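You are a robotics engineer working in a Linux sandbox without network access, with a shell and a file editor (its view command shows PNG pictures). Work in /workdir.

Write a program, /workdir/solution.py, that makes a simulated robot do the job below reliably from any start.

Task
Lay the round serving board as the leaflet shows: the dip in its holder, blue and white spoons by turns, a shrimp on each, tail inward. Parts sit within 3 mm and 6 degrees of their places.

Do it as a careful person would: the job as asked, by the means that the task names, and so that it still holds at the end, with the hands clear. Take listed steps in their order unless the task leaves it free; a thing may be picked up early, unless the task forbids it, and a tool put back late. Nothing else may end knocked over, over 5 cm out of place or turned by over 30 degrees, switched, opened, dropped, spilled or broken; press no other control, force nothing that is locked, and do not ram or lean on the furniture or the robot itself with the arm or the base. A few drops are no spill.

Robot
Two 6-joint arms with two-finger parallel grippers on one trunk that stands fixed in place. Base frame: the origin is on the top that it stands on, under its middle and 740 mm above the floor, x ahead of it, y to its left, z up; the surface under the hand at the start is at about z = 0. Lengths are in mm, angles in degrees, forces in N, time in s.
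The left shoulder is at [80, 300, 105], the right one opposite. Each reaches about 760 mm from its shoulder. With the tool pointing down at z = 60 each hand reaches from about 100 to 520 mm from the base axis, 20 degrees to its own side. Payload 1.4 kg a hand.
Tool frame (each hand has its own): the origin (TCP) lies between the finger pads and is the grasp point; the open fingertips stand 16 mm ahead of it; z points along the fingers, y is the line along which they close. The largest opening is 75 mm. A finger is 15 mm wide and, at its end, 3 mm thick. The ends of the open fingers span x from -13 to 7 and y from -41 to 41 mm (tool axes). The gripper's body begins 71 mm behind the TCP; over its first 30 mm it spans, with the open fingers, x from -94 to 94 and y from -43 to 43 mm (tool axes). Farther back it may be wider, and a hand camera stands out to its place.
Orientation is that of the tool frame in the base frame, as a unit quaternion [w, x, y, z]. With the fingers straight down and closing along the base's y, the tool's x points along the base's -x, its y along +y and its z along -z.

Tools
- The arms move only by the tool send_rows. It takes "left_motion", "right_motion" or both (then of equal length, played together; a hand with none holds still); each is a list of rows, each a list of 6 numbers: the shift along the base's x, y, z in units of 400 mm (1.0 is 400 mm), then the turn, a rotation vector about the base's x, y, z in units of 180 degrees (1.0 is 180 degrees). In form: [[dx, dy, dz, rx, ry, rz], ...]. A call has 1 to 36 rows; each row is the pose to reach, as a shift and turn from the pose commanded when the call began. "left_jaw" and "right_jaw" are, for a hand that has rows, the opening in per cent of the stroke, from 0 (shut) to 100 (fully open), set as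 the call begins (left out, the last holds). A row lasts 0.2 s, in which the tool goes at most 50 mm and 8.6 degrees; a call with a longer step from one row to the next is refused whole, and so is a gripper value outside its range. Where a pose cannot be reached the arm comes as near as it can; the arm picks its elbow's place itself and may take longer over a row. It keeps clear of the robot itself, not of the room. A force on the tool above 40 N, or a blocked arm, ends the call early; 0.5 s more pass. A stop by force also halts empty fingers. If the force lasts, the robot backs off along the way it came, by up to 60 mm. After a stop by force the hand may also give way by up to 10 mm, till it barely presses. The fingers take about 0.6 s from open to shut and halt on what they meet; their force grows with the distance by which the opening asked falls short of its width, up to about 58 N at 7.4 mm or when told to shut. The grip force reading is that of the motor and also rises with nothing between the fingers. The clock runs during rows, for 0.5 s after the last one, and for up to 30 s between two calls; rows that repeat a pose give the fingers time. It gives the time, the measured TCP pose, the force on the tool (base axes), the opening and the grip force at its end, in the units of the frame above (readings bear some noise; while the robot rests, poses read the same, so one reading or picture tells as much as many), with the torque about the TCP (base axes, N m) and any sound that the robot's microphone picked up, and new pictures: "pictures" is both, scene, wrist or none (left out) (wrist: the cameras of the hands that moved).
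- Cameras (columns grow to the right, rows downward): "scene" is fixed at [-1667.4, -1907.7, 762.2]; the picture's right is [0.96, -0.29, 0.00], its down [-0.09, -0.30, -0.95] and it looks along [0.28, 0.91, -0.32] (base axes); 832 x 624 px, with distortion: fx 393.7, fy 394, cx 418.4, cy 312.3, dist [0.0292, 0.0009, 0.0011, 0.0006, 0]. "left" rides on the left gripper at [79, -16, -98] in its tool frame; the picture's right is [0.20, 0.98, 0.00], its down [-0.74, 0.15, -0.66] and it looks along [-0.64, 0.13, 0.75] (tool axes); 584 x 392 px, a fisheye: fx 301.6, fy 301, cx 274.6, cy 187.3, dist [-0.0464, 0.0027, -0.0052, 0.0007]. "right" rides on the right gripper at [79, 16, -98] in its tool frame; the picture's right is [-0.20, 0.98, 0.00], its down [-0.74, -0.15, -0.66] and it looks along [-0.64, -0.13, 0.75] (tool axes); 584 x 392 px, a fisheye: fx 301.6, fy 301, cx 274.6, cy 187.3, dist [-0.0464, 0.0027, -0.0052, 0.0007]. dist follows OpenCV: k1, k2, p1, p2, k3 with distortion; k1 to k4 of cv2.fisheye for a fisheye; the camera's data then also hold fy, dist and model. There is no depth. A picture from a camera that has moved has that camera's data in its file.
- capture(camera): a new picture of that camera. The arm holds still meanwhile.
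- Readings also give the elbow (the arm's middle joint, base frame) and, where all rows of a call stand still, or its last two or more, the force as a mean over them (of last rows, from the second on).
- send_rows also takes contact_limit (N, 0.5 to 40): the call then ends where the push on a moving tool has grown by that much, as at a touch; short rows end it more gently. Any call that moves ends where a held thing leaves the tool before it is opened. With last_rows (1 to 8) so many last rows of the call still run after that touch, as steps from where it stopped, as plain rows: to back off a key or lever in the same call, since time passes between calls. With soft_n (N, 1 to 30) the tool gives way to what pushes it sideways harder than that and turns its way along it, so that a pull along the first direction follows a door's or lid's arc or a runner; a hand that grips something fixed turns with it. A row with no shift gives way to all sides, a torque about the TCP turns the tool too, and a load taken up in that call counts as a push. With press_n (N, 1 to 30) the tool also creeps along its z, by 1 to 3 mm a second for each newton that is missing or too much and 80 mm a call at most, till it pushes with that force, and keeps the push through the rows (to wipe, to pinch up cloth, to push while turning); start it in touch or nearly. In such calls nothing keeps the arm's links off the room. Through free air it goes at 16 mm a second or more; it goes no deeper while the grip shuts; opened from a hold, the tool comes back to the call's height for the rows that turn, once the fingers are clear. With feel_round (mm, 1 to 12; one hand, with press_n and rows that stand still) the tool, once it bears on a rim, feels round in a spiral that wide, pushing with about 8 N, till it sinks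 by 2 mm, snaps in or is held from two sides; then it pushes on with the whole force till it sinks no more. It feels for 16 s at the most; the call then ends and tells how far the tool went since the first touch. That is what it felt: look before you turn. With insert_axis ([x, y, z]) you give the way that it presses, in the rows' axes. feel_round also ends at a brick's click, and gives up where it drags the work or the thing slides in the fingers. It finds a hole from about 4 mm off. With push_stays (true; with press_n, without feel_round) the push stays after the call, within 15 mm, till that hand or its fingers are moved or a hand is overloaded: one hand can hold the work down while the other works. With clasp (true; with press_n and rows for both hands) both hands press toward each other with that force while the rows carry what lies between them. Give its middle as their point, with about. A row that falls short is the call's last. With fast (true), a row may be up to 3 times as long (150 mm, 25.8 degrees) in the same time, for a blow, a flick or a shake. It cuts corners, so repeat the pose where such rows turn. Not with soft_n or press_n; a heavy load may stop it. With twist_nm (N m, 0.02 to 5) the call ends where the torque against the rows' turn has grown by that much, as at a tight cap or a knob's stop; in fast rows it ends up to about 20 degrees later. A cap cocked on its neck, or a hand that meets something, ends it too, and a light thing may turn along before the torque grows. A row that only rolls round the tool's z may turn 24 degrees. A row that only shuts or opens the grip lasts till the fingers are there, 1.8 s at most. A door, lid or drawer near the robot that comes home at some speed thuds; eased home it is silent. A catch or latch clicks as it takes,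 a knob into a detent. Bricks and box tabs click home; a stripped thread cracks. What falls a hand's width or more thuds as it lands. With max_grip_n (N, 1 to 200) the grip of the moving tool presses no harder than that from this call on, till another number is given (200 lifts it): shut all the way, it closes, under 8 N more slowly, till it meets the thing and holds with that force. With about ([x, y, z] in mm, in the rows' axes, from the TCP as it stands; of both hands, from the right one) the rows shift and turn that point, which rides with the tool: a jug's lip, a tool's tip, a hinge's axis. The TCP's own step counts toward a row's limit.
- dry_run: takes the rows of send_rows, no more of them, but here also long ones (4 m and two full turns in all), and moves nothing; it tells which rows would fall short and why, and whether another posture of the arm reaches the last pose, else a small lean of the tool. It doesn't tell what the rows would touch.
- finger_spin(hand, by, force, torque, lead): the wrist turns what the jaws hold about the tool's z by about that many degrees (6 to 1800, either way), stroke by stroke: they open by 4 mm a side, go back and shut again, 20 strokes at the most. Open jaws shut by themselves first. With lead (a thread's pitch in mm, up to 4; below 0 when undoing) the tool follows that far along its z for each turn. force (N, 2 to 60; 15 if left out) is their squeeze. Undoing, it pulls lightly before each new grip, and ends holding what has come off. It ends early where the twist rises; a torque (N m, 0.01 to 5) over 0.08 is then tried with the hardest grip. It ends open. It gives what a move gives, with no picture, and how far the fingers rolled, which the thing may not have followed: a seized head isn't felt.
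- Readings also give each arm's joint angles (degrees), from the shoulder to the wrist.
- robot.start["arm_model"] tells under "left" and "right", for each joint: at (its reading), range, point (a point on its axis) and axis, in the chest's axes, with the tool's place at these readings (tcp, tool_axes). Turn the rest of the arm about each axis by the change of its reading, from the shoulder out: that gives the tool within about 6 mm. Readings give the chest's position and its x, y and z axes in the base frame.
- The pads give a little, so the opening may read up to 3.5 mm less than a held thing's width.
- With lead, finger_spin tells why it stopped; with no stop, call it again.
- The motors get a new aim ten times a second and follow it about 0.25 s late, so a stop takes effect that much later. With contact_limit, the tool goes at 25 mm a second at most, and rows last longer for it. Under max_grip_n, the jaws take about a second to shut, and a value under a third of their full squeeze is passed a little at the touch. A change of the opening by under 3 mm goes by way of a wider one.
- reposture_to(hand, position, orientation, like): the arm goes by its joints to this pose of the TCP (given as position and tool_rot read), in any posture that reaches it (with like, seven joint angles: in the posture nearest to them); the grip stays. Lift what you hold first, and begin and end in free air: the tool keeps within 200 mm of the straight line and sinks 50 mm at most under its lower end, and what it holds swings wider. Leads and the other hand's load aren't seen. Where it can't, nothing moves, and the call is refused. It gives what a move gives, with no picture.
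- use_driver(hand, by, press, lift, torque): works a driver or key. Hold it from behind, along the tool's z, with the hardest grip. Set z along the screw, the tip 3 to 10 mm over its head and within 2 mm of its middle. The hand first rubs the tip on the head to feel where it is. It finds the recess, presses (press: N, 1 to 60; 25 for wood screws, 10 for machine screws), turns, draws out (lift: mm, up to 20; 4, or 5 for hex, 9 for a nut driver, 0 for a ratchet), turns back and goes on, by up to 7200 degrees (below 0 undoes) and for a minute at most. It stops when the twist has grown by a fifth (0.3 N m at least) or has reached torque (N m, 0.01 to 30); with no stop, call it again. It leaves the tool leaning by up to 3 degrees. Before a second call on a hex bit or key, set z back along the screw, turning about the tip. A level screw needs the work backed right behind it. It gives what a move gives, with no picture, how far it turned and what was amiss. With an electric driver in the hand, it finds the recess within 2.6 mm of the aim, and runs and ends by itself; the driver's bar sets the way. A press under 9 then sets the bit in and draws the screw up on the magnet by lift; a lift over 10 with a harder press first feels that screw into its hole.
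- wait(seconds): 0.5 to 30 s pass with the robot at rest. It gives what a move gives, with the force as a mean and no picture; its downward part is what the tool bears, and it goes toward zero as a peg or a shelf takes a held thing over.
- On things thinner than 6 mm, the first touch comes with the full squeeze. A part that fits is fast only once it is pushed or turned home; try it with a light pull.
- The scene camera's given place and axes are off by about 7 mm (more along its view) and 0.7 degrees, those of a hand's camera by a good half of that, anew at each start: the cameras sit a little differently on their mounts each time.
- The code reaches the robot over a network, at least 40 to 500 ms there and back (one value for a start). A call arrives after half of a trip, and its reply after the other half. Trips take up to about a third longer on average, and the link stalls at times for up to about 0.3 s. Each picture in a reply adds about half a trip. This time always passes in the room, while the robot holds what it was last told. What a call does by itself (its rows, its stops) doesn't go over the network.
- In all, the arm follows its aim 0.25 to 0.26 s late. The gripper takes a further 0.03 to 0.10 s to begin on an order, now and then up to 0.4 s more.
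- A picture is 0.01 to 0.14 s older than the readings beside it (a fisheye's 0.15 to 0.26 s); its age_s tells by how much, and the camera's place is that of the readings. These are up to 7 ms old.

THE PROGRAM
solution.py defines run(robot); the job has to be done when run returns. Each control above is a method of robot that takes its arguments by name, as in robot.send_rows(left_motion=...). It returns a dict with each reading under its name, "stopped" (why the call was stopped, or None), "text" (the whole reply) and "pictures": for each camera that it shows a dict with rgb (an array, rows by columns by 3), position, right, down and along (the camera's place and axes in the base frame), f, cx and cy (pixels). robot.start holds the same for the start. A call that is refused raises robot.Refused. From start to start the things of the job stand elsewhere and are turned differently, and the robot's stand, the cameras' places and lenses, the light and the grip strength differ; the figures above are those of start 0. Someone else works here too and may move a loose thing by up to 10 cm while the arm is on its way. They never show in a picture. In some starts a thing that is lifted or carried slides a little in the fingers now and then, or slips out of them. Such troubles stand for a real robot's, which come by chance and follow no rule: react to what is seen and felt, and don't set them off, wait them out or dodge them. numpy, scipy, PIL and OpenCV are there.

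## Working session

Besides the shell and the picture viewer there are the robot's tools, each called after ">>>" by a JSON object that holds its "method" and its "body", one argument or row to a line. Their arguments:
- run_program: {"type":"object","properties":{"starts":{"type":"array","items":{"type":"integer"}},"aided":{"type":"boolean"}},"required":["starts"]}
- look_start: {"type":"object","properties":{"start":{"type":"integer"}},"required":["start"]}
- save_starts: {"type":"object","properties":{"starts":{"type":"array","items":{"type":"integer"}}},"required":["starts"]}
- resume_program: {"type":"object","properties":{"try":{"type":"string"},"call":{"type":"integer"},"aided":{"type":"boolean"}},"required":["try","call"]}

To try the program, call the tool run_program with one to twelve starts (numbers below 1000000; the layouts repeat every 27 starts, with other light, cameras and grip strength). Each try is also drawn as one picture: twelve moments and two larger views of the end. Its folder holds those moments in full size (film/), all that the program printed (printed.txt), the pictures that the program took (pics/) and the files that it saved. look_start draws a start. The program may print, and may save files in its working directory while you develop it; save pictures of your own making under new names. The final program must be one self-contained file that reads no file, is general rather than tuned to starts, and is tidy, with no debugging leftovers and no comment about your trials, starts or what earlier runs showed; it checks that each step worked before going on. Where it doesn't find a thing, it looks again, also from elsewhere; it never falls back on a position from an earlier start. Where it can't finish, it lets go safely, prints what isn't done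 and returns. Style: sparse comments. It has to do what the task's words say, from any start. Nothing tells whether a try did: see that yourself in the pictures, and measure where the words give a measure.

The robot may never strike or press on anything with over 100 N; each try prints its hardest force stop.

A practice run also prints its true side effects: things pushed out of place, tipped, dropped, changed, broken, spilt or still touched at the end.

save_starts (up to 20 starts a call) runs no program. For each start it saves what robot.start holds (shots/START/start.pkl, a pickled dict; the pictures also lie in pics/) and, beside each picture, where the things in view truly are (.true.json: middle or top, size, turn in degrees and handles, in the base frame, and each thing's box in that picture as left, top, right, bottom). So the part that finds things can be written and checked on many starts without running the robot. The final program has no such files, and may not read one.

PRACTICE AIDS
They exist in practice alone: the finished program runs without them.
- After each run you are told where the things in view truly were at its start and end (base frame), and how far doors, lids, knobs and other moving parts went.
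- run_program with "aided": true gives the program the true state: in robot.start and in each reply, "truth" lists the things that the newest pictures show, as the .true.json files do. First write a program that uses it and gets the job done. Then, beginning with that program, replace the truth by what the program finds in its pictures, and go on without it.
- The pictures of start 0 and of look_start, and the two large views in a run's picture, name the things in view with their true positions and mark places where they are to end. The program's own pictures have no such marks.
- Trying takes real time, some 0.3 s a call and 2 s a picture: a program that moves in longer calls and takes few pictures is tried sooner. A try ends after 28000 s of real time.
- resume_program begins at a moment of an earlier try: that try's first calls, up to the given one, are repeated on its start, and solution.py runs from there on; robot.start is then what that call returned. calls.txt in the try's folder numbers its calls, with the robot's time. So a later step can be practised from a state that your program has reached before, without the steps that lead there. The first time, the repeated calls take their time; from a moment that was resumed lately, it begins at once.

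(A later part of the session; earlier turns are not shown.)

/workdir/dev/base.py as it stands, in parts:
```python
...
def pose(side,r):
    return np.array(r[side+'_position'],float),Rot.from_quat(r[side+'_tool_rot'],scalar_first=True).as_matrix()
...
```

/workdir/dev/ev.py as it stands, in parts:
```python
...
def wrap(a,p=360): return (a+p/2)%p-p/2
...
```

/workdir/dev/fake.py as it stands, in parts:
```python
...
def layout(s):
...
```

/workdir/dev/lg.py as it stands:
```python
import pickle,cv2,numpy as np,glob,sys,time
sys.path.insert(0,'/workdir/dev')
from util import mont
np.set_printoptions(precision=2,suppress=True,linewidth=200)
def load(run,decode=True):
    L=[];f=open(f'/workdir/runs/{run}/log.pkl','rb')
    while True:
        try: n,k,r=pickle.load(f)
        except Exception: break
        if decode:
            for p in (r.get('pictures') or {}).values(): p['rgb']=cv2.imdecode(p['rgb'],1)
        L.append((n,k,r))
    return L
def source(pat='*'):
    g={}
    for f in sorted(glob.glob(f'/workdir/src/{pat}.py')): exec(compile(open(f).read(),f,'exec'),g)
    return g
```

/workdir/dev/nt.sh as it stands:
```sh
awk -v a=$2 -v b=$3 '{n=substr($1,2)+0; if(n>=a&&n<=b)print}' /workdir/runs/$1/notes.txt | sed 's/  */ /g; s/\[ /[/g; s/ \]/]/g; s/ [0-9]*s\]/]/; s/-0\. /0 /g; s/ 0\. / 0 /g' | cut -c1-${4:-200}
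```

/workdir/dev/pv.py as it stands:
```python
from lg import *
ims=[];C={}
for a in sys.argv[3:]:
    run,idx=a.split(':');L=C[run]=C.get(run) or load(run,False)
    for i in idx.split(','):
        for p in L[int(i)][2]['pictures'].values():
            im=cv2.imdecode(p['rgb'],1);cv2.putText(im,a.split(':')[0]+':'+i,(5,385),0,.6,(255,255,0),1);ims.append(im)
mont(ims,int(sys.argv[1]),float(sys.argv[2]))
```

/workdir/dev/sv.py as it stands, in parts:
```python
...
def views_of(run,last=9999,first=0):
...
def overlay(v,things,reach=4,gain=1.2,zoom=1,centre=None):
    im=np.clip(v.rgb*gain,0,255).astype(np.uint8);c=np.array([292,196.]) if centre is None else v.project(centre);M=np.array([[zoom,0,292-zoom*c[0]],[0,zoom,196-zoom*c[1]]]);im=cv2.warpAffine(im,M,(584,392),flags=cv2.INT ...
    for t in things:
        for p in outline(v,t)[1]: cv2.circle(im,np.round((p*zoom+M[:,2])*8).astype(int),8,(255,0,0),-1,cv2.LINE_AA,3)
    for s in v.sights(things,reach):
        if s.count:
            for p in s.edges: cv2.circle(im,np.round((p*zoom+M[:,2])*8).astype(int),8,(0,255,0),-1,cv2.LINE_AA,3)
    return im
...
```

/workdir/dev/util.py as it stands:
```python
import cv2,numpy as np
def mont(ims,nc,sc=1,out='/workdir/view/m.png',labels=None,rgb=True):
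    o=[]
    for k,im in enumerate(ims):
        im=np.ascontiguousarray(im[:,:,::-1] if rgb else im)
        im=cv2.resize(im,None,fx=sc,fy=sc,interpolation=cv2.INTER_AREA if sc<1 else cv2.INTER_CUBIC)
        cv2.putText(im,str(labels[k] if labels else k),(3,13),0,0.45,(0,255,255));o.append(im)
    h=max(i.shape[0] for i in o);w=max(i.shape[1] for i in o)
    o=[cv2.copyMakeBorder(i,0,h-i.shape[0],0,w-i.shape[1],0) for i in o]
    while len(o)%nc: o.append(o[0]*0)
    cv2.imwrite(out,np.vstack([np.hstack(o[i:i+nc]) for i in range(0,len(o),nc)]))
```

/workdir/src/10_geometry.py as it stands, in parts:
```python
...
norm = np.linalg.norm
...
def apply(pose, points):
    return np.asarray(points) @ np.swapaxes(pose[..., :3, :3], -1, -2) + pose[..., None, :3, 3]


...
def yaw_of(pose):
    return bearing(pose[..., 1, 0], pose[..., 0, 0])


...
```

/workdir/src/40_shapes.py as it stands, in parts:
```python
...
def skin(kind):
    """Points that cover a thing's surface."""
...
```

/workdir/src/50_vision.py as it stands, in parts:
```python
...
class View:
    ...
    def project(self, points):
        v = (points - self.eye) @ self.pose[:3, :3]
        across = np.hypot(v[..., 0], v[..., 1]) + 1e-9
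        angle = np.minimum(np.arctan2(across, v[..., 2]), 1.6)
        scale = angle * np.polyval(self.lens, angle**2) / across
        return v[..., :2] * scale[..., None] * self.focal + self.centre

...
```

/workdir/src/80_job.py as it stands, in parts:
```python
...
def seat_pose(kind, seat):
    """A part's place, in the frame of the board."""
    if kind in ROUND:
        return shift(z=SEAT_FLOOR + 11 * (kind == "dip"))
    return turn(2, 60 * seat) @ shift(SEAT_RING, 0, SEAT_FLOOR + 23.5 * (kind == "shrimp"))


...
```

View /workdir/view/m.png

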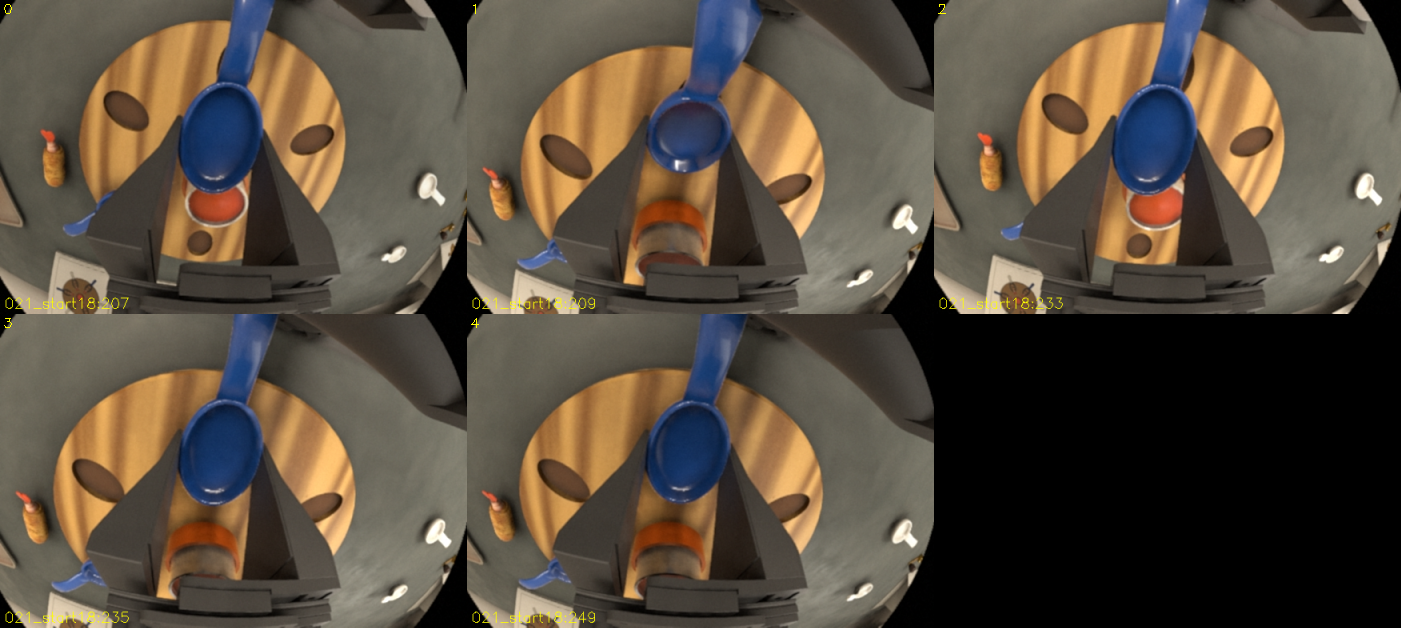

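```bash
cd /workdir/dev; cat > e3.py <<'E'
from fake import *
for s in range(27):
    o,B,L,bare=layout(s);P=np.array([apply(B.pose@seat_pose('blue spoon',k),skin('blue spoon')) for k in range(6)]).reshape(-1,3)
    d=[norm(P[:,:2]-c,axis=1).min() for c in((60,300),(60,-300),(0,0))]
    print(s,B.pose[:2,3],round(float(wrap(yaw_of(B.pose),60))),'foot %.0f pole %.0f'%(min(d[:2]),d[2]),'xmax %.0f'%P[:,0].max(),end=' | ' if s%2==0 else '\n')
E
python e3.py; echo; head -4 ../runs/021_start18/notes.txt | cut -c1-220;  sh nt.sh 021_start26 217 256 190 | grep -v "locate" | awk '!/gauge/ || /TAKEN/' | sed 's/\[\] \[[^]]*\]//' | cut -c1-140 | head -24; python pv.py 4 .6 021_start18:4,9,8
```

```text
0 [237. -57.] -22 foot 132 pole 66 xmax 408 | 1 [ 262. -100.] -6 foot 106 pole 111 xmax 445
2 [ 317. -366.] -27 foot 93 pole 320 xmax 482 | 3 [288. 236.] 25 foot 83 pole 198 xmax 456
4 [ 264. -376.] 27 foot 52 pole 295 xmax 429 | 5 [306. 225.] -24 foot 77 pole 197 xmax 475
6 [ 327. -269.] 20 foot 97 pole 240 xmax 501 | 7 [ 275. -377.] -27 foot 50 pole 312 xmax 440
8 [ 335. -357.] 27 foot 125 pole 313 xmax 500 | 9 [279. -77.] -28 foot 139 pole 116 xmax 442
10 [292.  20.] 0 foot 184 pole 110 xmax 475 | 11 [ 264. -362.] -26 foot 41 pole 296 xmax 430
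12 [260.  34.] 20 foot 158 pole 90 xmax 434 | 13 [270. 128.] 0 foot 115 pole 150 xmax 453
14 [ 319. -254.] 28 foot 102 pole 226 xmax 483 | 15 [ 296. -367.] 29 foot 80 pole 304 xmax 458
16 [313. 189.] 24 foot 103 pole 184 xmax 482 | 17 [321. -66.] 0 foot 183 pole 151 xmax 504
18 [266. 271.] 2 foot 38 pole 209 xmax 449 | 19 [ 278. -343.] 10 foot 77 pole 258 xmax 459
20 [300. 221.] 27 foot 86 pole 193 xmax 465 | 21 [347. 242.] 1 foot 118 pole 268 xmax 530
22 [ 315. -410.] -28 foot 96 pole 356 xmax 478 | 23 [318. 210.] -18 foot 90 pole 201 xmax 493
24 [303. 252.] -27 foot 84 pole 213 xmax 468 | 25 [275. 249.] -2 foot 51 pole 199 xmax 458
26 [327. 239.] 22 foot 128 pole 230 xmax 498 | 
[46 110s] survey 38 views [(array([496., 268.]), 1.08)]
[46 110s] left [ 0.3  0.2  0.2  0.9 -0.5  0.8 -0.   0.1 -0.1 -0.   0.1  0.1 -2.6 -1.  -3.3  0.2 -0.9 -0.4 -0.3  1.1 -0.3 -0. ]
[46 110s] right [ 0.1  0.4 -0.1  2.3 -1.1 -0.7  0.1 -0.   0.1 -0.1  0.2  0.1  2.5  1.  -4.  -0.2 -0.8 -0.3 -0.3  0.8 -0.1 -0. ]
[46 110s]    board [259.7 270.4   0. ] 2.23 est-true [-6.3 -0.4 -1.1] yaw 0.2 tilt 0.2/0 z [0.0, 23.0]
[217] deliver 5 [400.8 175. 17.] [-21.9 21.3 7.3 50.1 -0.3 17.8]
[219] gauge 42.9 0.75 0.92 TAKEN [0.2 0 1. 0.6 1.3 -0.]
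[219] board 0.79 0.0  | err [0. -0.9 -1.] yaw -0.3 true tilt 1 z [72.0, 108.0]
[221] board 0.85 0.93  | err [0.5 -0.7 -1.3] yaw -0.7 true tilt 1 z [26.0, 63.0]
[221] miss [0.2 -2.5 -8.9 -0.4 -0.4 -0.3]
[223] board 0.84 0.88  | err [0.3 -0.8 -1.3] yaw -0.8 true tilt 1 z [26.0, 63.0]
[223] miss [0.3 -0.3 -8.8 0.3 -0.5 -0.2]
[225] board 0.86 0.96  | err [-0.4 -1.4 -2.] yaw -0.9 true tilt 1 z [19.0, 54.0]
[225] miss [1.3 -0.7 -1.4 0 -1.2 -0.1]
[227] board 0.83 0.93  | err [-0.4 -1.5 -2.] yaw -0.9 true tilt 1 z [19.0, 54.0]
[227] miss [1.2 -0.7 -1.4 0 -1.2 -0.1]
[229] board 0.87 0.93  | err [-0.4 -1.5 -2.] yaw -0.9 true tilt 1 z [19.0, 54.0]
[229] miss [1.2 -0.7 -1.4 0 -1.2 -0.1]
[231] board 0.84 0.93  | err [-0.4 -1.5 -2.1] yaw -0.9 true tilt 1 z [19.0, 54.0]
[231] miss [1.2 -0.7 -1.4 0 -1.2 -0.1]
[233] board 0.87 0.9  | err [-0.4 -1.5 -2.1] yaw -0.9 true tilt 1 z [19.0, 54.0]
[233] miss [1.2 -0.7 -1.4 -0.1 -1.2 -0.1]
[235] board 0.84 0.93  | err [-0.3 -1.6 -2.1] yaw -0.9 true tilt 1 z [19.0, 54.0]
[235] miss [1.1 -0.6 -1.4 -0.1 -1.2 -0.1]
[237] board 0.85 0.96  | err [-0.2 -1.6 -1.1] yaw -0.9 true tilt 1 z [19.0, 54.0]
[237] miss [1.1 -0.6 -1.4 -0.1 -1.2 -0.1]
[239] board 0.85 0.96  | err [-0.2 -1.6 -1.1] yaw -0.9 true tilt 0 z [19.0, 54.0]
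[239] miss [1. -0.6 -1.4 -0.1 -1.2 -0.1]
[241] board 0.87 0.96  | err [-0.1 -1.6 -1.1] yaw -1.0 true tilt 0 z [19.0, 54.0]
```

View /workdir/view/m.png

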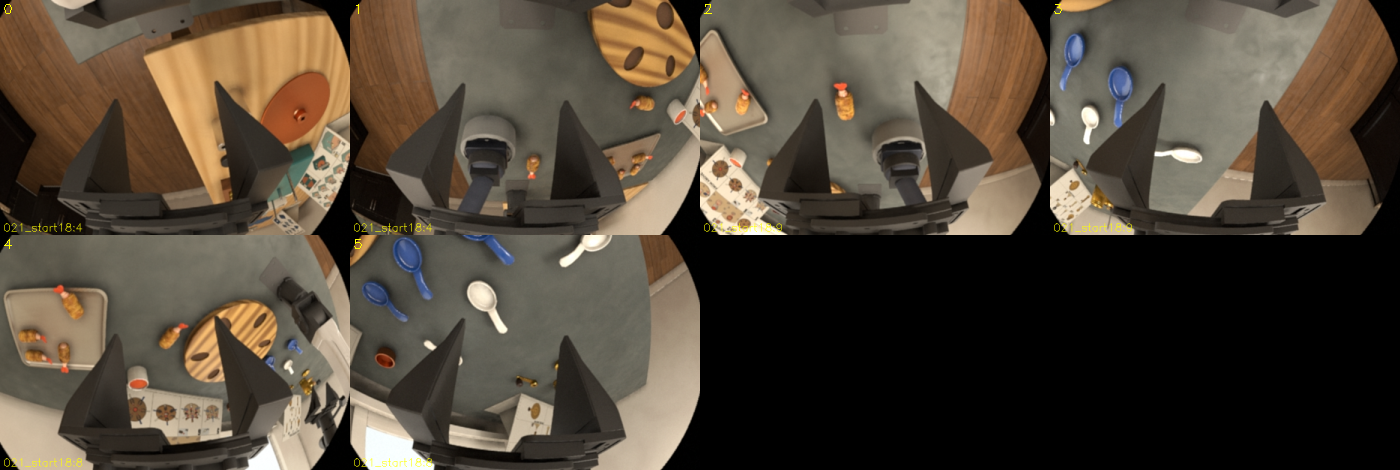

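```bash
cd /workdir/dev; cat > e4.py <<'E'
from sv import *
for run,a,b in(('021_start18',200,1400),('021_start25',305,372)):
    L=load(run,False);seen=set();print(run)
    for i in range(a,min(b,len(L))):
        r=L[i][2]
        if not r.get('pictures'): continue
        for t in r['truth']:
            if 'spoon' in t['name'] and np.hypot(t['centre'][0]-150,t['centre'][1]-260)<40:
                k=(*np.round(np.array(t['centre'][:2])/2),t['foot_top_z'][1]//2)
                if k in seen: continue
                seen.add(k);h=np.radians(t['yaw']);e=np.array(t['centre'][:2])+59*np.cos(np.radians(t['tilt']))*np.array([np.cos(h),np.sin(h)])-17*np.sin(np.radians(t['tilt']))*np.array([np.cos(h),np.sin(h)])-(60,300)
                print(i,t['centre'],t['yaw'],t['tilt'],t['foot_top_z'],'end',e.round(1),'r %.1f'%norm(e),'swing',-r['left_joint angles'][0],np.round(r['left_ft_force']))
    del L
S,V,L=views_of('021_start18',46)
ims=[]
for i,v in V.items():
    for a in S.arms:
        p=a.foot[:3,3]-(0,0,45);px=v.project(p)
        if 30<px[0]<540 and 10<px[1]<260: ims.append((norm(p-v.eye),overlay(v,[],zoom=norm(p-v.eye)/150,centre=p,gain=2)))
mont([x[1] for x in sorted(ims,key=lambda x:x[0])[:6]],3,.8)
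E
python e4.py | sed 's/\.0\b//g; s/  */ /g'
```

```text
021_start18
207 [176, 256, 96] -178 1 [78, 114] end [ 57.3 -46. ] r 73.5 swing -10.5 [ 3. -0. 2.]
209 [155, 261, 58] -176 27 [16, 100] end [ 50.3 -42.1] r 65.6 swing -9.5 [ 2. -2. 1.]
233 [177, 252, 95] -179 0 [77, 112] end [ 58. -49.] r 76 swing -11.4 [ 1. -0. 1.]
235 [148, 263, 48] -178 4 [27, 69] end [ 30.4 -39. ] r 49.4 swing -10 [ 3. -0. -0.]
311 [178, 253, 92] -178 0 [74, 109] end [ 59. -49.1] r 76.8 swing -9.8 [-2. -0. -1.]
351 [179, 254, 94] -178 6 [71, 117] end [ 62.1 -48. ] r 78.5 swing -10.1 [1. 1. 1.]
353 [149, 263, 46] -178 1 [28, 65] end [ 30.3 -39. ] r 49.5 swing -8.5 [ 1. -1. 1.]
410 [176, 251, 94] -178 1 [76, 111] end [ 57.3 -51. ] r 76.8 swing -10.7 [-1. -0. -1.]
469 [177, 252, 92] -178 1 [74, 109] end [ 58.3 -50. ] r 76.9 swing -10.2 [-2. -0. -1.]
471 [149, 263, 46] -178 4 [25, 67] end [ 31.4 -39. ] r 50.1 swing -8.7 [ 1. -0. -0.]
509 [180, 254, 96] -178 5 [74, 118] end [ 62.7 -48. ] r 79 swing -10.7 [2. 0. 1.]
511 [150, 265, 47] -178 2 [27, 67] end [ 31.7 -37. ] r 48.7 swing -8.7 [ 0. -0. 0.]
745 [155, 260, 54] -176 19 [19, 90] end [ 44.9 -43.5] r 62.5 swing -9.2 [ 3. -2. 1.]
1020 [177, 254, 96] -178 0 [78, 113] end [ 58. -48.1] r 75.4 swing -10 [-0. 0. -1.]
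1022 [150, 263, 48] -177 8 [22, 73] end [ 34. -39.9] r 52.5 swing -8.5 [ 0. -2. -2.]
1164 [148, 262, 47] -178 4 [26, 68] end [ 30.4 -40. ] r 50.2 swing -8.8 [ 1. -1. 0.]
021_start25
305 [151, 252, 46] 178 1 [27, 64] end [ 32.3 -46. ] r 56.2 swing -20.4 [ 0. -1. -1.]
313 [148, 254, 41] 178 3 [21, 62] end [ 30. -44.] r 53.2 swing -20.6 [ 1. -0. 1.]
329 [149, 253, 42] 177 10 [14, 70] end [ 33.9 -44.1] r 55.6 swing -20.9 [-1. 0. -0.]
345 [149, 254, 42] 178 9 [15, 68] end [ 33.4 -44.1] r 55.3 swing -19.1 [1. 1. 2.]
347 [180, 240, 99] 177 8 [74, 124] end [ 64. -57.1] r 85.8 swing -20 [-0. 0. -0.]
349 [183, 239, 95] 177 3 [76, 115] end [ 65.1 -58. ] r 87.1 swing -19.3 [ 0. -2. 0.]
351 [150, 254, 47] 177 1 [29, 65] end [ 31.4 -42.9] r 53.2 swing -17.7 [-0. -0. -1.]
353 [150, 253, 45] 177 1 [28, 63] end [ 31.4 -43.9] r 54 swing -17.5 [0. 0. 1.]
355 [149, 253, 41] 178 4 [20, 62] end [ 31.4 -45. ] r 54.8 swing -17.5 [-1. -0. 0.]
359 [150, 253, 41] 178 8 [16, 66] end [ 34. -45.] r 56.4 swing -17.6 [1. 0. 3.]
361 [154, 252, 39] 178 6 [15, 62] end [ 37.1 -46. ] r 59.1 swing -17.7 [2. 0. 2.]
```

View /workdir/view/m.png

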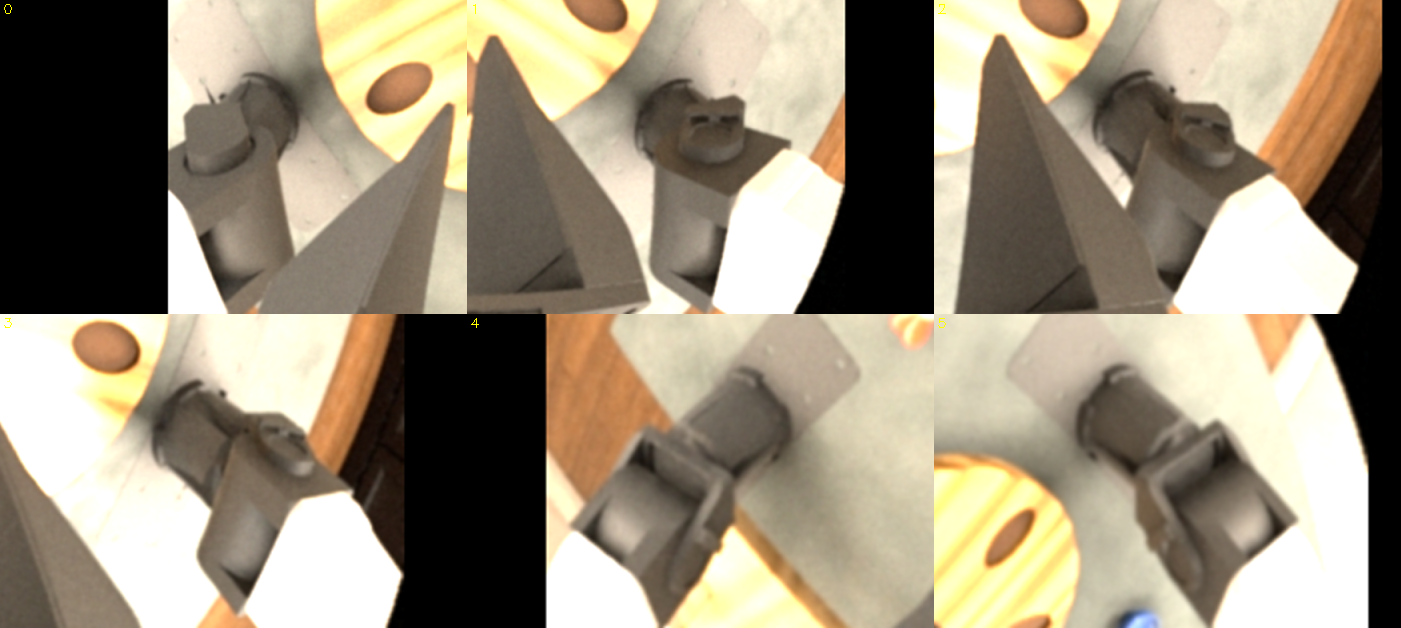

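```bash
cd /workdir; for r in runs/021_*; do head -1 $r/notes.txt | cut -c1-110; done; sh dev/nt.sh 021_start24 152 192 150 | grep -v "locate\|gauge\|board"; echo; sh dev/nt.sh 021_start26 68 90 150 | grep -v "gauge\|board" | tail -n +16; cd dev; python - <<'E'
from lg import *
L=load('021_start24',False)
for i in (185,186,187):
    n,k,r=L[i];print(i,len(k['left_motion']),[l for l in r['text'].split('\n') if 'reach' in l],r['left_joint angles'],r['left_position'])
E
```

```text
[46 112s] survey 38 views [(array([516., 200.]), 1.09)]
[46 110s] survey 38 views [(array([496., 268.]), 1.08)]
[49 158s] survey 40 views [(array([504., 288.]), 1.05)]
[45 100s] survey 38 views [(array([500., 272.]), 1.1)]
[66 291s] survey 46 views [(array([504., 240.]), 1.1)]
[65 289s] survey 46 views [(array([504., 200.]), 1.12)]
[66 293s] survey 46 views [(array([500., 132.]), 1.11)]
[45 107s] survey 38 views [(array([ 460., -376.]), 1.11), (array([448., 608.]), 1.0)]
[153] closed 42.7 0.91 [0.8 0.1 -0.2 0.5 0.3 -0.8] est-true [-2.5 -4.7 -0.8] yaw 0.9 tilt 0.2/0 z [0.0, 34.0]
[154] TROUBLE Trouble('stopped in row 8 (left hand): the held thing left the tool; the commanded pose is now the measured one')
[155] TROUBLE Astray('the blue spoon is not in the fingers')
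[159] plan blue spoon [297.7 464.3 0.1] seat 0 [1.9 inf]
[159] fetch left [0 0 -0.] [40.6 12.5 24. 52.3 2.4 -39.1]
[163] miss 25 [0.7 2. 0.3 -0.2 -0.2 0.3]
[165] miss 0 [1.2 0.2 -0.7 0.1 -0.1 0.1]
[167] closed 43.0 0.87 [0.4 -0.2 -0.7 -0.1 0.1 -0.2] est-true [-0.8 -5.7 -0.7] yaw 0.7 tilt 0.4/0 z [0.0, 34.0]
[169] deliver 0 [389. 304.3 17.] [3.3 20.6 9.3 58.9 1.9 -24.7]
[173] miss [0.2 0.2 -10.4 0 -0.1 -0.2]
[175] miss [-0.9 0 -4.2 0.1 -0.4 0.1]
[177] miss [0.6 0.1 0.4 0.1 -1.4 0.]
[181] set 0.92 [-0.5 0.8 -0.1 -0.1 0.1 -0.6] | err [0.1 0.5 -0.1] yaw -0.6 true tilt 0 z [17.0, 51.0]
[181] plan blue spoon [163.7 453.1 -0.] seat 2 [2.5 inf]
[181] fetch left [180. 0 16.] [85.2 -30.6 63.7 50. -12.3 -104.3]
[185] miss 25 [0.4 2.1 0.3 0.3 -0.5 0.2]
[186] TROUBLE Trouble('the left arm fell short')
[187] plan blue spoon [410.2 448.5 -0.] seat 2 [2. inf]
[187] fetch left [180. 0 8.] [12.4 24.1 10.4 54.2 10. 95.6]
[192] miss 25 [0.8 -2.7 -0.4 -0.2 -0.3 -0.3]

[85] locate 3 0.96 [-2.9 -1.3 -2.3 -0.2 0.5 0.] est-true [2.6 -5.4 2.6] yaw 0.0 tilt 0.2/0 z [0.0, 28.0]
[85] miss 0 [-2. -1.7 -0.2 -0.2 0.2 0.1]
[87] locate 4 0.96 [0.1 0 -0.2 0 0 -0.] est-true [2.7 -5.4 2.4] yaw 0.0 tilt 0.2/0 z [0.0, 28.0]
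[87] miss 0 [1.5 -0.3 -1.5 0.1 -0.4 0.]
[89] locate 5 0.98 [0.1 0.1 0.6 0 -0.1 0.] est-true [2.8 -5.4 2.9] yaw 0.0 tilt 0.2/0 z [0.0, 28.0]
[89] miss 0 [0.8 -0.5 5.8 0.1 -0.6 0.]
185 1 [] [-85.0, -32.9, 0.0, 149.1, 57.1, 78.1, 104.4] [149.8, 452.9, 47.2]
186 6 ["left hand out of reach, approached as far as the arm can: row 2 (row 2: the arm would meet the robot's body; short by 7.0 mm and 0.0 degrees)"] [-85.0, -32.5, 0.0, 150.4, 55.6, 78.0, 104.3] [149.7, 452.0, 40.7]
187 8 [] [-84.4, -34.8, 0.0, 138.0, 70.2, 78.0, 105.3] [151.2, 451.2, 99.4]
```

```bash
cd /workdir; wc -l src/*; cat src/80_job.py
```

```text
  101 src/10_geometry.py
   89 src/20_kinematics.py
  152 src/30_arm.py
  107 src/40_shapes.py
  412 src/50_vision.py
  186 src/60_plan.py
  217 src/70_scene.py
  443 src/80_job.py
 1707 total
# The job

NEAR_BOARD = np.array([2, 2, 1.2, .15, .15, .7])
IN_FINGERS = np.array([1, .3, 1, .3, 1, 1])
SPOON_RIM = SEAT_FLOOR + 19.5
# Offsets, along and across the fingers, that are tried where a part stands on a rim.
FEELERS = [(0, 0), (-1.6, 0), (1.6, 0), (0, 1.5), (0, -1.5), (-3.2, 0), (3.2, 0)]


def seat_pose(kind, seat):
    """A part's place, in the frame of the board."""
    if kind in ROUND:
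        return shift(z=SEAT_FLOOR + 11 * (kind == "dip"))
    return turn(2, 60 * seat) @ shift(SEAT_RING, 0, SEAT_FLOOR + 23.5 * (kind == "shrimp"))


def miss_of(kind, pose, target):
    if kind in ROUND:
        target = target @ turn(2, yaw_of(pose) - yaw_of(target))
    return between(pose, target)


class Job(Scene):
    def __init__(self, robot):
        super().__init__(robot)
        self.mishaps = (Trouble, robot.Refused, ValueError)
        self.arm, self.posture, self.first_blue = self.arms[0], None, 0
        self.load = self.held = self.source = self.seat = None
        self.tries, self.patience, self.in_doubt = 0, 25, False
        self.missed, self.redone = [], []

    # Planning

    def goal(self, kind, seat):
        return self.board.pose @ seat_pose(kind, seat)

    def vacant(self, kind):
        seats = range(1 if kind in ROUND else 6)
        if "spoon" in kind:
            seats = seats[(self.first_blue + (kind == "white spoon")) % 2::2]
        return [seat for seat in seats if all(part.seat != seat for part in self.of(kind))]

    def loose(self, kind):
        return [part for part in self.of(kind) if part.seat is None]

    def beneath(self, pose):
        return [part for part in self.parts if apart(part.pose, pose) < 15]

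    def efforts(self, kind, pose, opening, askew=False):
        """The cost of holding a part at this pose, for each arm and grip."""
        space = self.space(*self.beneath(pose))
        grips, awkward = grasps(kind, askew)
        return np.array([stances(space, arm, kind, pose, grips, opening)[1] for arm in self.arms]) + awkward / 2

    def transfers(self, kind, parts, seats):
        """The cost of a transfer in one go, for each part, seat, arm and grip."""
        take = np.array([self.efforts(kind, part.pose, gape(kind)) for part in parts])
        return take[:, None] + [self.efforts(kind, self.goal(kind, seat), WIDTH[kind] + 8) for seat in seats]

    def choose_colours(self):
        costs = [np.minimum(self.transfers(kind, self.of(kind), range(6)).min((2, 3)), 30)
                 if self.of(kind) else np.zeros((1, 6)) for kind in ("blue spoon", "white spoon")]
        self.first_blue = min((0, 1), key=lambda first: sum(
            cost[linear_sum_assignment(cost)].sum() for cost in (costs[0][:, first::2], costs[1][:, 1 - first::2])))

    def plan(self, kind):
        """The next part to move, its seat, and the arm, grip and opening to take it with."""
        parts, seats = self.loose(kind), self.vacant(kind)
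        costs = self.transfers(kind, parts, seats)
        ways = np.array([[apart(part.pose, self.goal(kind, seat)) for seat in seats] for part in parts])
        best = np.minimum(costs.min((2, 3)), 30) + np.sqrt(ways) / 5
        i, j = min(zip(*linear_sum_assignment(best)), key=lambda pair: (
            apart(parts[pair[0]].pose, self.board.pose) > BOARD_RADIUS, best[pair]))
        note('plan', kind, parts[i].pose[:3, 3], 'seat', seats[j], costs[i, j].min(1))
        if costs[i, j].min() < np.inf:
            a, g = np.unravel_index(costs[i, j].argmin(), costs.shape[2:])
            return parts[i], seats[j], self.arms[a], grasps(kind)[0][g], gape(kind)
        for askew in (False, True):
            options = []
            for arm, cost in zip(self.arms, self.efforts(kind, parts[i].pose, gape(kind, askew), askew)):
                at = np.argsort(cost)[:min(8, np.isfinite(cost).sum())]
                if len(at):
                    options += [(*relay, arm) for relay in self.relays(parts[i], seats[j], arm, grasps(kind, askew)[0][at], cost[at])]
            if options:
                _, _, grip, arm = min(options, key=lambda option: option[0])
                return parts[i], seats[j], arm, grip, gape(kind, askew)
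        raise Trouble(f"no hand can take the {kind}")

    def relays(self, part, seat, arm, grips, costs):
        """Free spots where the arm can put the part down, to be taken anew: cost, pose, grip."""
        kind, space = part.kind, self.space(part)
        x, y, heading = np.random.default_rng(0).uniform((30, -480, 0), (540, 480, 360), (6000, 3)).T
        poses = shift(x, y + arm.foot[1, 3], REST_HEIGHT.get(kind, 0)) @ turn(2, heading)
        points = apply(poses, skin(kind)[::12])
        i, j = np.moveaxis(np.round((points - TABLE[0, 0]) / CELL).astype(int), -1, 0)[:2]
        free = cv2.erode(self.bare, np.ones((7, 7)))[i, j].min(1) > .5
        free[free] = space.tree.query(points[free], distance_upper_bound=20)[0].min(1) > 18
        onward = self.efforts(kind, self.goal(kind, seat), WIDTH[kind] + 8) + grasps(kind)[1] / 2
        options = []
        for pose in poses[free][:1200]:
            first = stances(space, arm, kind, pose, grips, gape(kind))[1] + costs
            if first.min() < np.inf:
                cost = min((stances(space, taker, kind, pose, grasps(kind)[0][put < np.inf], gape(kind))[1]
                            + put[put < np.inf]).min(initial=np.inf) for taker, put in zip(self.arms, onward))
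                if cost < np.inf:
                    options.append((first.min() + cost + apart(pose, part.pose) / 300, pose, grips[first.argmin()]))
            if len(options) == 20:
                break
        return options

    # Taking

    def forget(self, part):
        self.parts.remove(part)
        self.missed.append((part.kind, part.middle * (1, 1, 0) + (0, 0, 15)))
        self.unseat(part)

    def unseat(self, part):
        part.seat, part.hidden_below = None, -np.inf
        if part in self.board.riders:
            self.board.riders.remove(part)

    def look_past(self, part):
        """A view of the part, in which what stands over it is hidden."""
        view = self.look(self.arm)
        for other in self.parts:
            if other.middle[2] > part.middle[2] + 5 and apart(other.pose, part.pose) < 150:
                view.hide(other)
        return view

    def locate(self, part, home, views):
        """Corrects the pose of a lying part by a new picture."""
        views.append(self.look_past(part))
        play, before = spread(part, 5, 1.5, .2, 4), part.pose
        score = agreement(track(views, part, home, play, (10, 5, 3, 2)), part)
        if score < .55 and len(views) > 1:
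            del views[:-1]
            score = agreement(track(views, part, home, play, (14, 8, 4, 2)), part)
        note(' locate', len(views), score, between(before, part.pose), part)
        if score < .4:
            part.pose = home
            self.forget(part)
            raise Astray(f"the {part.kind} is not where it was")

    def fetch(self, part, arm, grip, opening):
        kind, self.arm = part.kind, arm
        tool = stances(self.space(*self.beneath(part.pose)), arm, kind, part.pose, grip[None], opening)[0][0]
        home, views, self.posture = tool @ inv(grip), [], arm.solve(tool)
        note(' fetch', arm.side, Rotation.from_matrix((grip @ DOWN)[:3, :3]).as_euler('ZXY', degrees=True), arm.solve(tool))
        self.travel(arm, arm.solve(raised(arm, tool)), opening=opening)
        self.locate(part, home, views)
        for rise, tolerance in ((25, (3.5, 8, 4)), (0, (2, 1.3, 2.5))):
            arm.glide(raised(arm, part.pose @ grip, rise))
            for attempt in itertools.count():
                self.locate(part, home, views)
                miss = between(arm.tool() @ inv(grip), raised(arm, part.pose @ grip, rise) @ inv(grip))
                note('  miss', rise, miss)
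                errors = np.divide([norm(miss[:2]), abs(miss[2]), norm(miss[3:])], tolerance)
                if (errors < 1 + attempt / 7 * np.array([1, attempt / 2, 1])).all():
                    break
                if attempt == 7:
                    self.forget(part)
                    raise Trouble(f"the fingers do not get to the {kind}")
                arm.correct(inv(grip), miss)
        arm.set_jaws(0, max_grip_n=4.5 if kind == "shrimp" else 20)
        self.unseat(part)
        self.load, self.held, self.source, self.tries = part, inv(grip), arm.tool(), 0
        view = self.look_past(part)
        play = np.r_[.7, spread(part, 3, .3, .7, 4)[1:]]
        sights = adjust([view], {part: play}, (10, 5, 3, 2), slack=RIGID)
        self.held = inv(view.tool) @ part.pose
        note(' closed', arm.opening, agreement(sights, part), between(np.eye(4), grip @ self.held), part)
        self.check_grip()
        lift(arm, DEPTH[kind])
        self.gauge()

    def check_grip(self):
        if self.arm.opening < WIDTH[self.load.kind] / 2:
            part, self.load = self.load, None
            part.pose = self.arm.tool() @ self.held
            self.forget(part)
            raise Astray(f"the {part.kind} is not in the fingers")

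    def gauge(self):
        """Measures the part in the fingers. Returns the view of all else."""
        part, view = self.load, self.look(self.arm)
        self.check_grip()
        part.pose = expected = view.tool @ self.held
        steady = agreement(view.sights([part], 2), part)

        def fit(sag, swing):
            part.pose = shift(z=-sag) @ view.tool @ shift(z=8) @ turn(1, swing) @ shift(z=-8) @ self.held
            sights = adjust([view], {part: spread(part, 1.5, 2.5, 5, 1.5) * IN_FINGERS}, (10, 5, 3, 2), slack=RIGID)
            return sum(s.quality * s.share for s in sights), agreement(sights, part), inv(view.tool) @ part.pose

        _, score, held = fit(0, 0)
        enough = max(steady + .15, .5)
        if max(score, steady) < .5:
            fits = [fit(sag, swing) for sag in (0, 5) for swing in range(-60, 61, 10)]
            (_, score, held), enough = max(fits, key=lambda fit: fit[0]), max(steady + .2, .65)
        note(' gauge', self.arm.opening, steady, score, 'TAKEN' * bool(score > enough), between(expected, view.tool @ held))
        if score > enough:
            self.held = held
        part.pose = view.tool @ self.held
        view.hide(part)
        return view

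    # Setting down

    def carry(self, tool):
        """Takes the load to above this pose of the tool."""
        arm, self.posture = self.arm, self.arm.solve(tool)
        self.travel(arm, arm.solve(raised(arm, tool)), [self.load], apply(self.held, skin(self.load.kind)[::10]))

    def put_back(self):
        """Sets the load down where it was taken or, if there is no way there, below where it is."""
        arm, part = self.arm, self.load
        note(' put back')
        with contextlib.suppress(*self.mishaps):
            self.carry(self.source)
        below, points = self.space(part).tree, apply(arm.tool() @ self.held, skin(part.kind))
        drops = np.arange(0, max(points[:, 2].min(), 1))
        drop = next((drop for drop in drops if below.query(points - (0, 0, drop))[0].min() < 2), drops[-1])
        with contextlib.suppress(*self.mishaps):
            arm.glide(shift(z=-drop) @ arm.tool())
        part.pose = arm.tool() @ self.held
        self.forget(part)
        self.release()

    def deliver(self):
        """Takes the load to its seat or, where this grip won't do for that, to a free spot."""
        arm, part, seat = self.arm, self.load, self.seat
        kind, grip = part.kind, inv(self.held)[None]
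        target = self.goal(kind, seat)
        tool, cost = stances(self.space(part, *self.beneath(target)), arm, kind, target, grip, arm.opening + 4)
        self.tries += 1
        if self.in_doubt or self.tries > 5:
            return self.put_back()
        if cost[0] == np.inf or arm.opening > WIDTH[kind] + 2 or self.tries > 3:
            relays = self.relays(part, seat, arm, grip, 0)
            if not relays:
                return self.put_back()
            seat, target = None, min(relays, key=lambda relay: relay[0])[1]
            tool, _ = stances(self.space(part), arm, kind, target, grip, arm.opening + 4)
        note(' deliver', seat, target[:3, 3], arm.solve(tool[0]))
        self.carry(tool[0])
        # The arm's own errors at this posture are put on a copy of the board.
        board, views = copy.deepcopy(self.board), []
        place = inv(board.pose) @ target
        support = next((thing for thing in board.riders if apart(thing.pose, target) < 15), None)

        def miss(share=1.0):
            views.append(self.gauge())
            if seat is not None:
                sights = track(views, board, self.board.pose, NEAR_BOARD)
                note('  board', agreement(sights, board), agreement(sights, *board.riders), [(round(float(s.share), 2), round(float(s.quality), 2)) for s in sights if s.thing is support], between(self.board.pose, board.pose), (part, board))
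                if len(views) == 1 and agreement(sights, board, *board.riders) < .25:
                    self.in_doubt = True
                    raise Trouble("the board is not where it was")
            aim = board.pose @ place
            if support is not None:
                aim = shift(*share * (support.pose - aim)[:2, 3]) @ aim
            if kind == "shrimp" and seat is not None:
                # The fingers open above the spoon's rim, lest they jam in its bowl.
                tips = apply(place @ inv(self.held), finger_shape(arm.opening + 4)[0][1] * [[(1, 1, 1)], [(1, -1, 1)]])
                aim = shift(z=max(.8, SPOON_RIM + 1.5 - tips[..., 2].min())) @ aim
            return miss_of(kind, part.pose, aim)

        try:
            self.lower(miss, 0 if seat is None else DEPTH[kind], 6 if seat is None else 1)
        finally:
            part.hidden_below = -np.inf
        part.pose = level(part.pose, target[2, 3])
        self.release()
        if seat is not None:
            part.hidden_below = place[2, 3] + DEPTH[kind] if DEPTH[kind] else -np.inf
            view = self.look(arm)
            seen = copy.deepcopy(view.free)
            view.hide(part)
            track(views[:1] + [view], board, self.board.pose, NEAR_BOARD)
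            view.free, view.slack = seen, np.zeros(6)
            view.update()
            part.pose = board.pose @ level(inv(board.pose) @ part.pose, place[2, 3])
            score = agreement(adjust([view], {part: spread(part, 1, .3, .3, 3)}, (6, 3, 2), slack=RIGID), part)
            note(' set', score, miss_of(kind, board.pose @ place, part.pose), (part, board))
            part.pose, part.seat = self.board.pose @ inv(board.pose) @ part.pose, seat
            self.board.riders.append(part)
            self.in_doubt = score < .55

    def lower(self, miss, depth, ease):
        """Lines the load up above its hollow and lowers it in short steps, measuring after each."""
        arm, part = self.arm, self.load
        for along, across in FEELERS:
            offset = np.r_[arm.tool()[:2, :2] @ (along, across), 0, 0, 0, 0]
            step = miss()
            floor = part.pose[2, 3] + step[2]
            part.hidden_below = floor + depth if depth else -np.inf
            arm.glide(nudge(part.pose, step + offset + np.eye(6)[2] * (depth + 5)) @ inv(self.held))
            asked = last = np.inf
            for attempt in range(18):
                step = miss(np.interp(last, (6, 16), (.4, 1))) + offset
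                aside, height = norm(step[:2]), -step[2]
                note('  miss', step)
                if aside > 10 or norm(step[3:]) > 8:
                    raise Astray(f"the {part.kind} has slid in the fingers")
                stalled = asked < -1.5 and last - height < -asked / 4
                error = max(aside / .7, abs(step[5]) / 1.2) / (ease + (attempt / 10)**2)
                if (height < 1.2 or stalled and height < 3.2) and error < (2 if depth else 1):
                    return
                if stalled and height >= 3.2 and depth:
                    break
                if error > 1.3 and height > depth - 1 and depth:
                    step[2] += depth + 2
                step[2] = max(step[2], -7)
                asked, last = step[2], height
                arm.correct(self.held, step)
            else:
                break
        raise Trouble(f"the {part.kind} does not go into its place")

    def release(self):
        arm, self.load = self.arm, None
        width = arm.opening
        arm.set_jaws(width + 7)
        if arm.opening < width + 4.5:
            note(' jam', arm.opening)
            arm.set_jaws((arm.opening + width) / 2)
            arm.glide(raised(arm, arm.tool(), 5))
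        arm.set_jaws(width + 16)
        lift(arm)

    # Checking

    def fault(self, part):
        """How badly a seated part lies; over 1, it is laid anew."""
        goal, centre = self.goal(part.kind, part.seat), inv(part.pose) @ np.r_[part.middle, 1]
        miss = miss_of(part.kind, goal @ shift(centre[0]), part.pose @ shift(centre[0]))
        if part.kind in ROUND:
            return norm(miss[:2]) / 4
        return max(norm(miss[:2]) / (2.6 if part.kind == "shrimp" else 2.9), abs(miss[5]) / 4.5)

    def inspect(self):
        """Looks at the board from several sides. Parts that sit badly count as loose again."""
        board, home = self.board, self.board.pose
        arm = min(self.arms, key=lambda arm: apart(arm.foot, home) - 120 * (arm is self.arm))
        views = self.look_at(arm, board.middle, 230, 4)
        score = try_out(views, board, lying(board), (8, 4, 2))
        note('inspect board', score, between(home, board.pose))
        if score < .5:
            return self.follow_board(views)
        if abs(between(home, board.pose)[5]) < 1.2:
            # Covered hollows tell little of how the board is turned.
            board.move(shift(*board.pose[:2, 3]) @ turn(2, yaw_of(home)))
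        for part in board.riders:
            if sum(view.clearness(part.middle, 40) for view in views) < .6:
                views += self.look_at(self.nearest(part.middle), part.middle, 210, 2)
        still = np.r_[NEAR_BOARD[:5], .15]
        seated = adjust(views, {board: still} | {part: spread(part, 3, .3, .5, 5) for part in board.riders}, (8, 5, 3, 2))
        twin = copy.deepcopy(board)
        free = adjust(views, {twin: still} | {part: spread(part, 3, 3, 6, 5) for part in twin.riders}, (8, 5, 3, 2))
        grades = [(part, agreement(seated, part), agreement(free, other), inv(twin.pose) @ other.pose)
                  for part, other in zip(board.riders, twin.riders)]
        board.move(level(board.pose, 0))
        self.in_doubt = False
        for part, score, free_score, free_pose in grades:
            height = seat_pose(part.kind, part.seat)[2, 3]
            part.pose = level(part.pose, height)
            fault = self.fault(part)
            if free_score > score + .08 and (tilt_of(free_pose) > 5.5 or free_pose[2, 3] > height + 2.5):
                part.pose, fault = board.pose @ free_pose, 1.4
            note('inspect', part.kind, part.seat, score, free_score, 'free', free_pose[2, 3] - height, tilt_of(free_pose), 'fault', fault, -miss_of(part.kind, inv(self.goal(part.kind, part.seat)) @ part.pose, np.eye(4))[[0, 1, 5]], (part, board))
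            if max(score, free_score) < .45:
                self.forget(part)
            elif fault > 1 + .15 * self.redone.count((part.kind, part.seat)):
                self.redone.append((part.kind, part.seat))
                self.unseat(part)

    def back_off(self):
        for arm in self.arms:
            if arm.tool()[2, 3] < 100:
                with contextlib.suppress(*self.mishaps):
                    if self.load is None and arm.opening < 15:
                        arm.set_jaws(30)
                    lift(arm)

    def due(self):
        return next((kind for kind in PARTS if self.vacant(kind)), None)

    def step(self):
        kind, self.posture = self.due(), None
        if self.load is not None:
            self.check_grip()
            self.deliver()
            self.in_doubt |= self.due() != kind
        elif self.in_doubt:
            self.inspect()
        elif self.missed:
            self.search(*self.missed.pop(), [])
        elif self.loose(kind):
            part, self.seat, arm, grip, opening = self.plan(kind)
            self.fetch(part, arm, grip, opening)
        else:
            self.search(kind, self.board.middle, [])
            if not self.loose(kind):
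                self.patience -= 6
                raise Astray(f"a {kind} is not to be seen")

    def work(self):
        self.survey()
        self.choose_colours()
        while self.patience > 0 and (self.in_doubt or self.due()):
            self.patience -= .1
            try:
                self.step()
            except self.mishaps as trouble:
                note('TROUBLE', repr(trouble))
                self.patience -= 1
                if self.posture is not None and not isinstance(trouble, Astray):
                    self.arm.snags.append(self.posture)
                self.back_off()

    def finish(self):
        if self.load is not None:
            with contextlib.suppress(*self.mishaps):
                self.put_back()
        self.back_off()
        with contextlib.suppress(*self.mishaps):
            self.travel(self.arm, parked(self.arm), opening=STROKE)
        for kind in PARTS:
            if self.vacant(kind):
                print(f"Not done: {len(self.vacant(kind))} x {kind} not in place.")
        if self.in_doubt:
            print("Not done: the last check of the board.")


def run(robot):
    job = Job(robot)
    try:
        job.work()
    except job.mishaps as trouble:
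        print(f"Stopped: {trouble}.")
    finally:
        job.finish()
```

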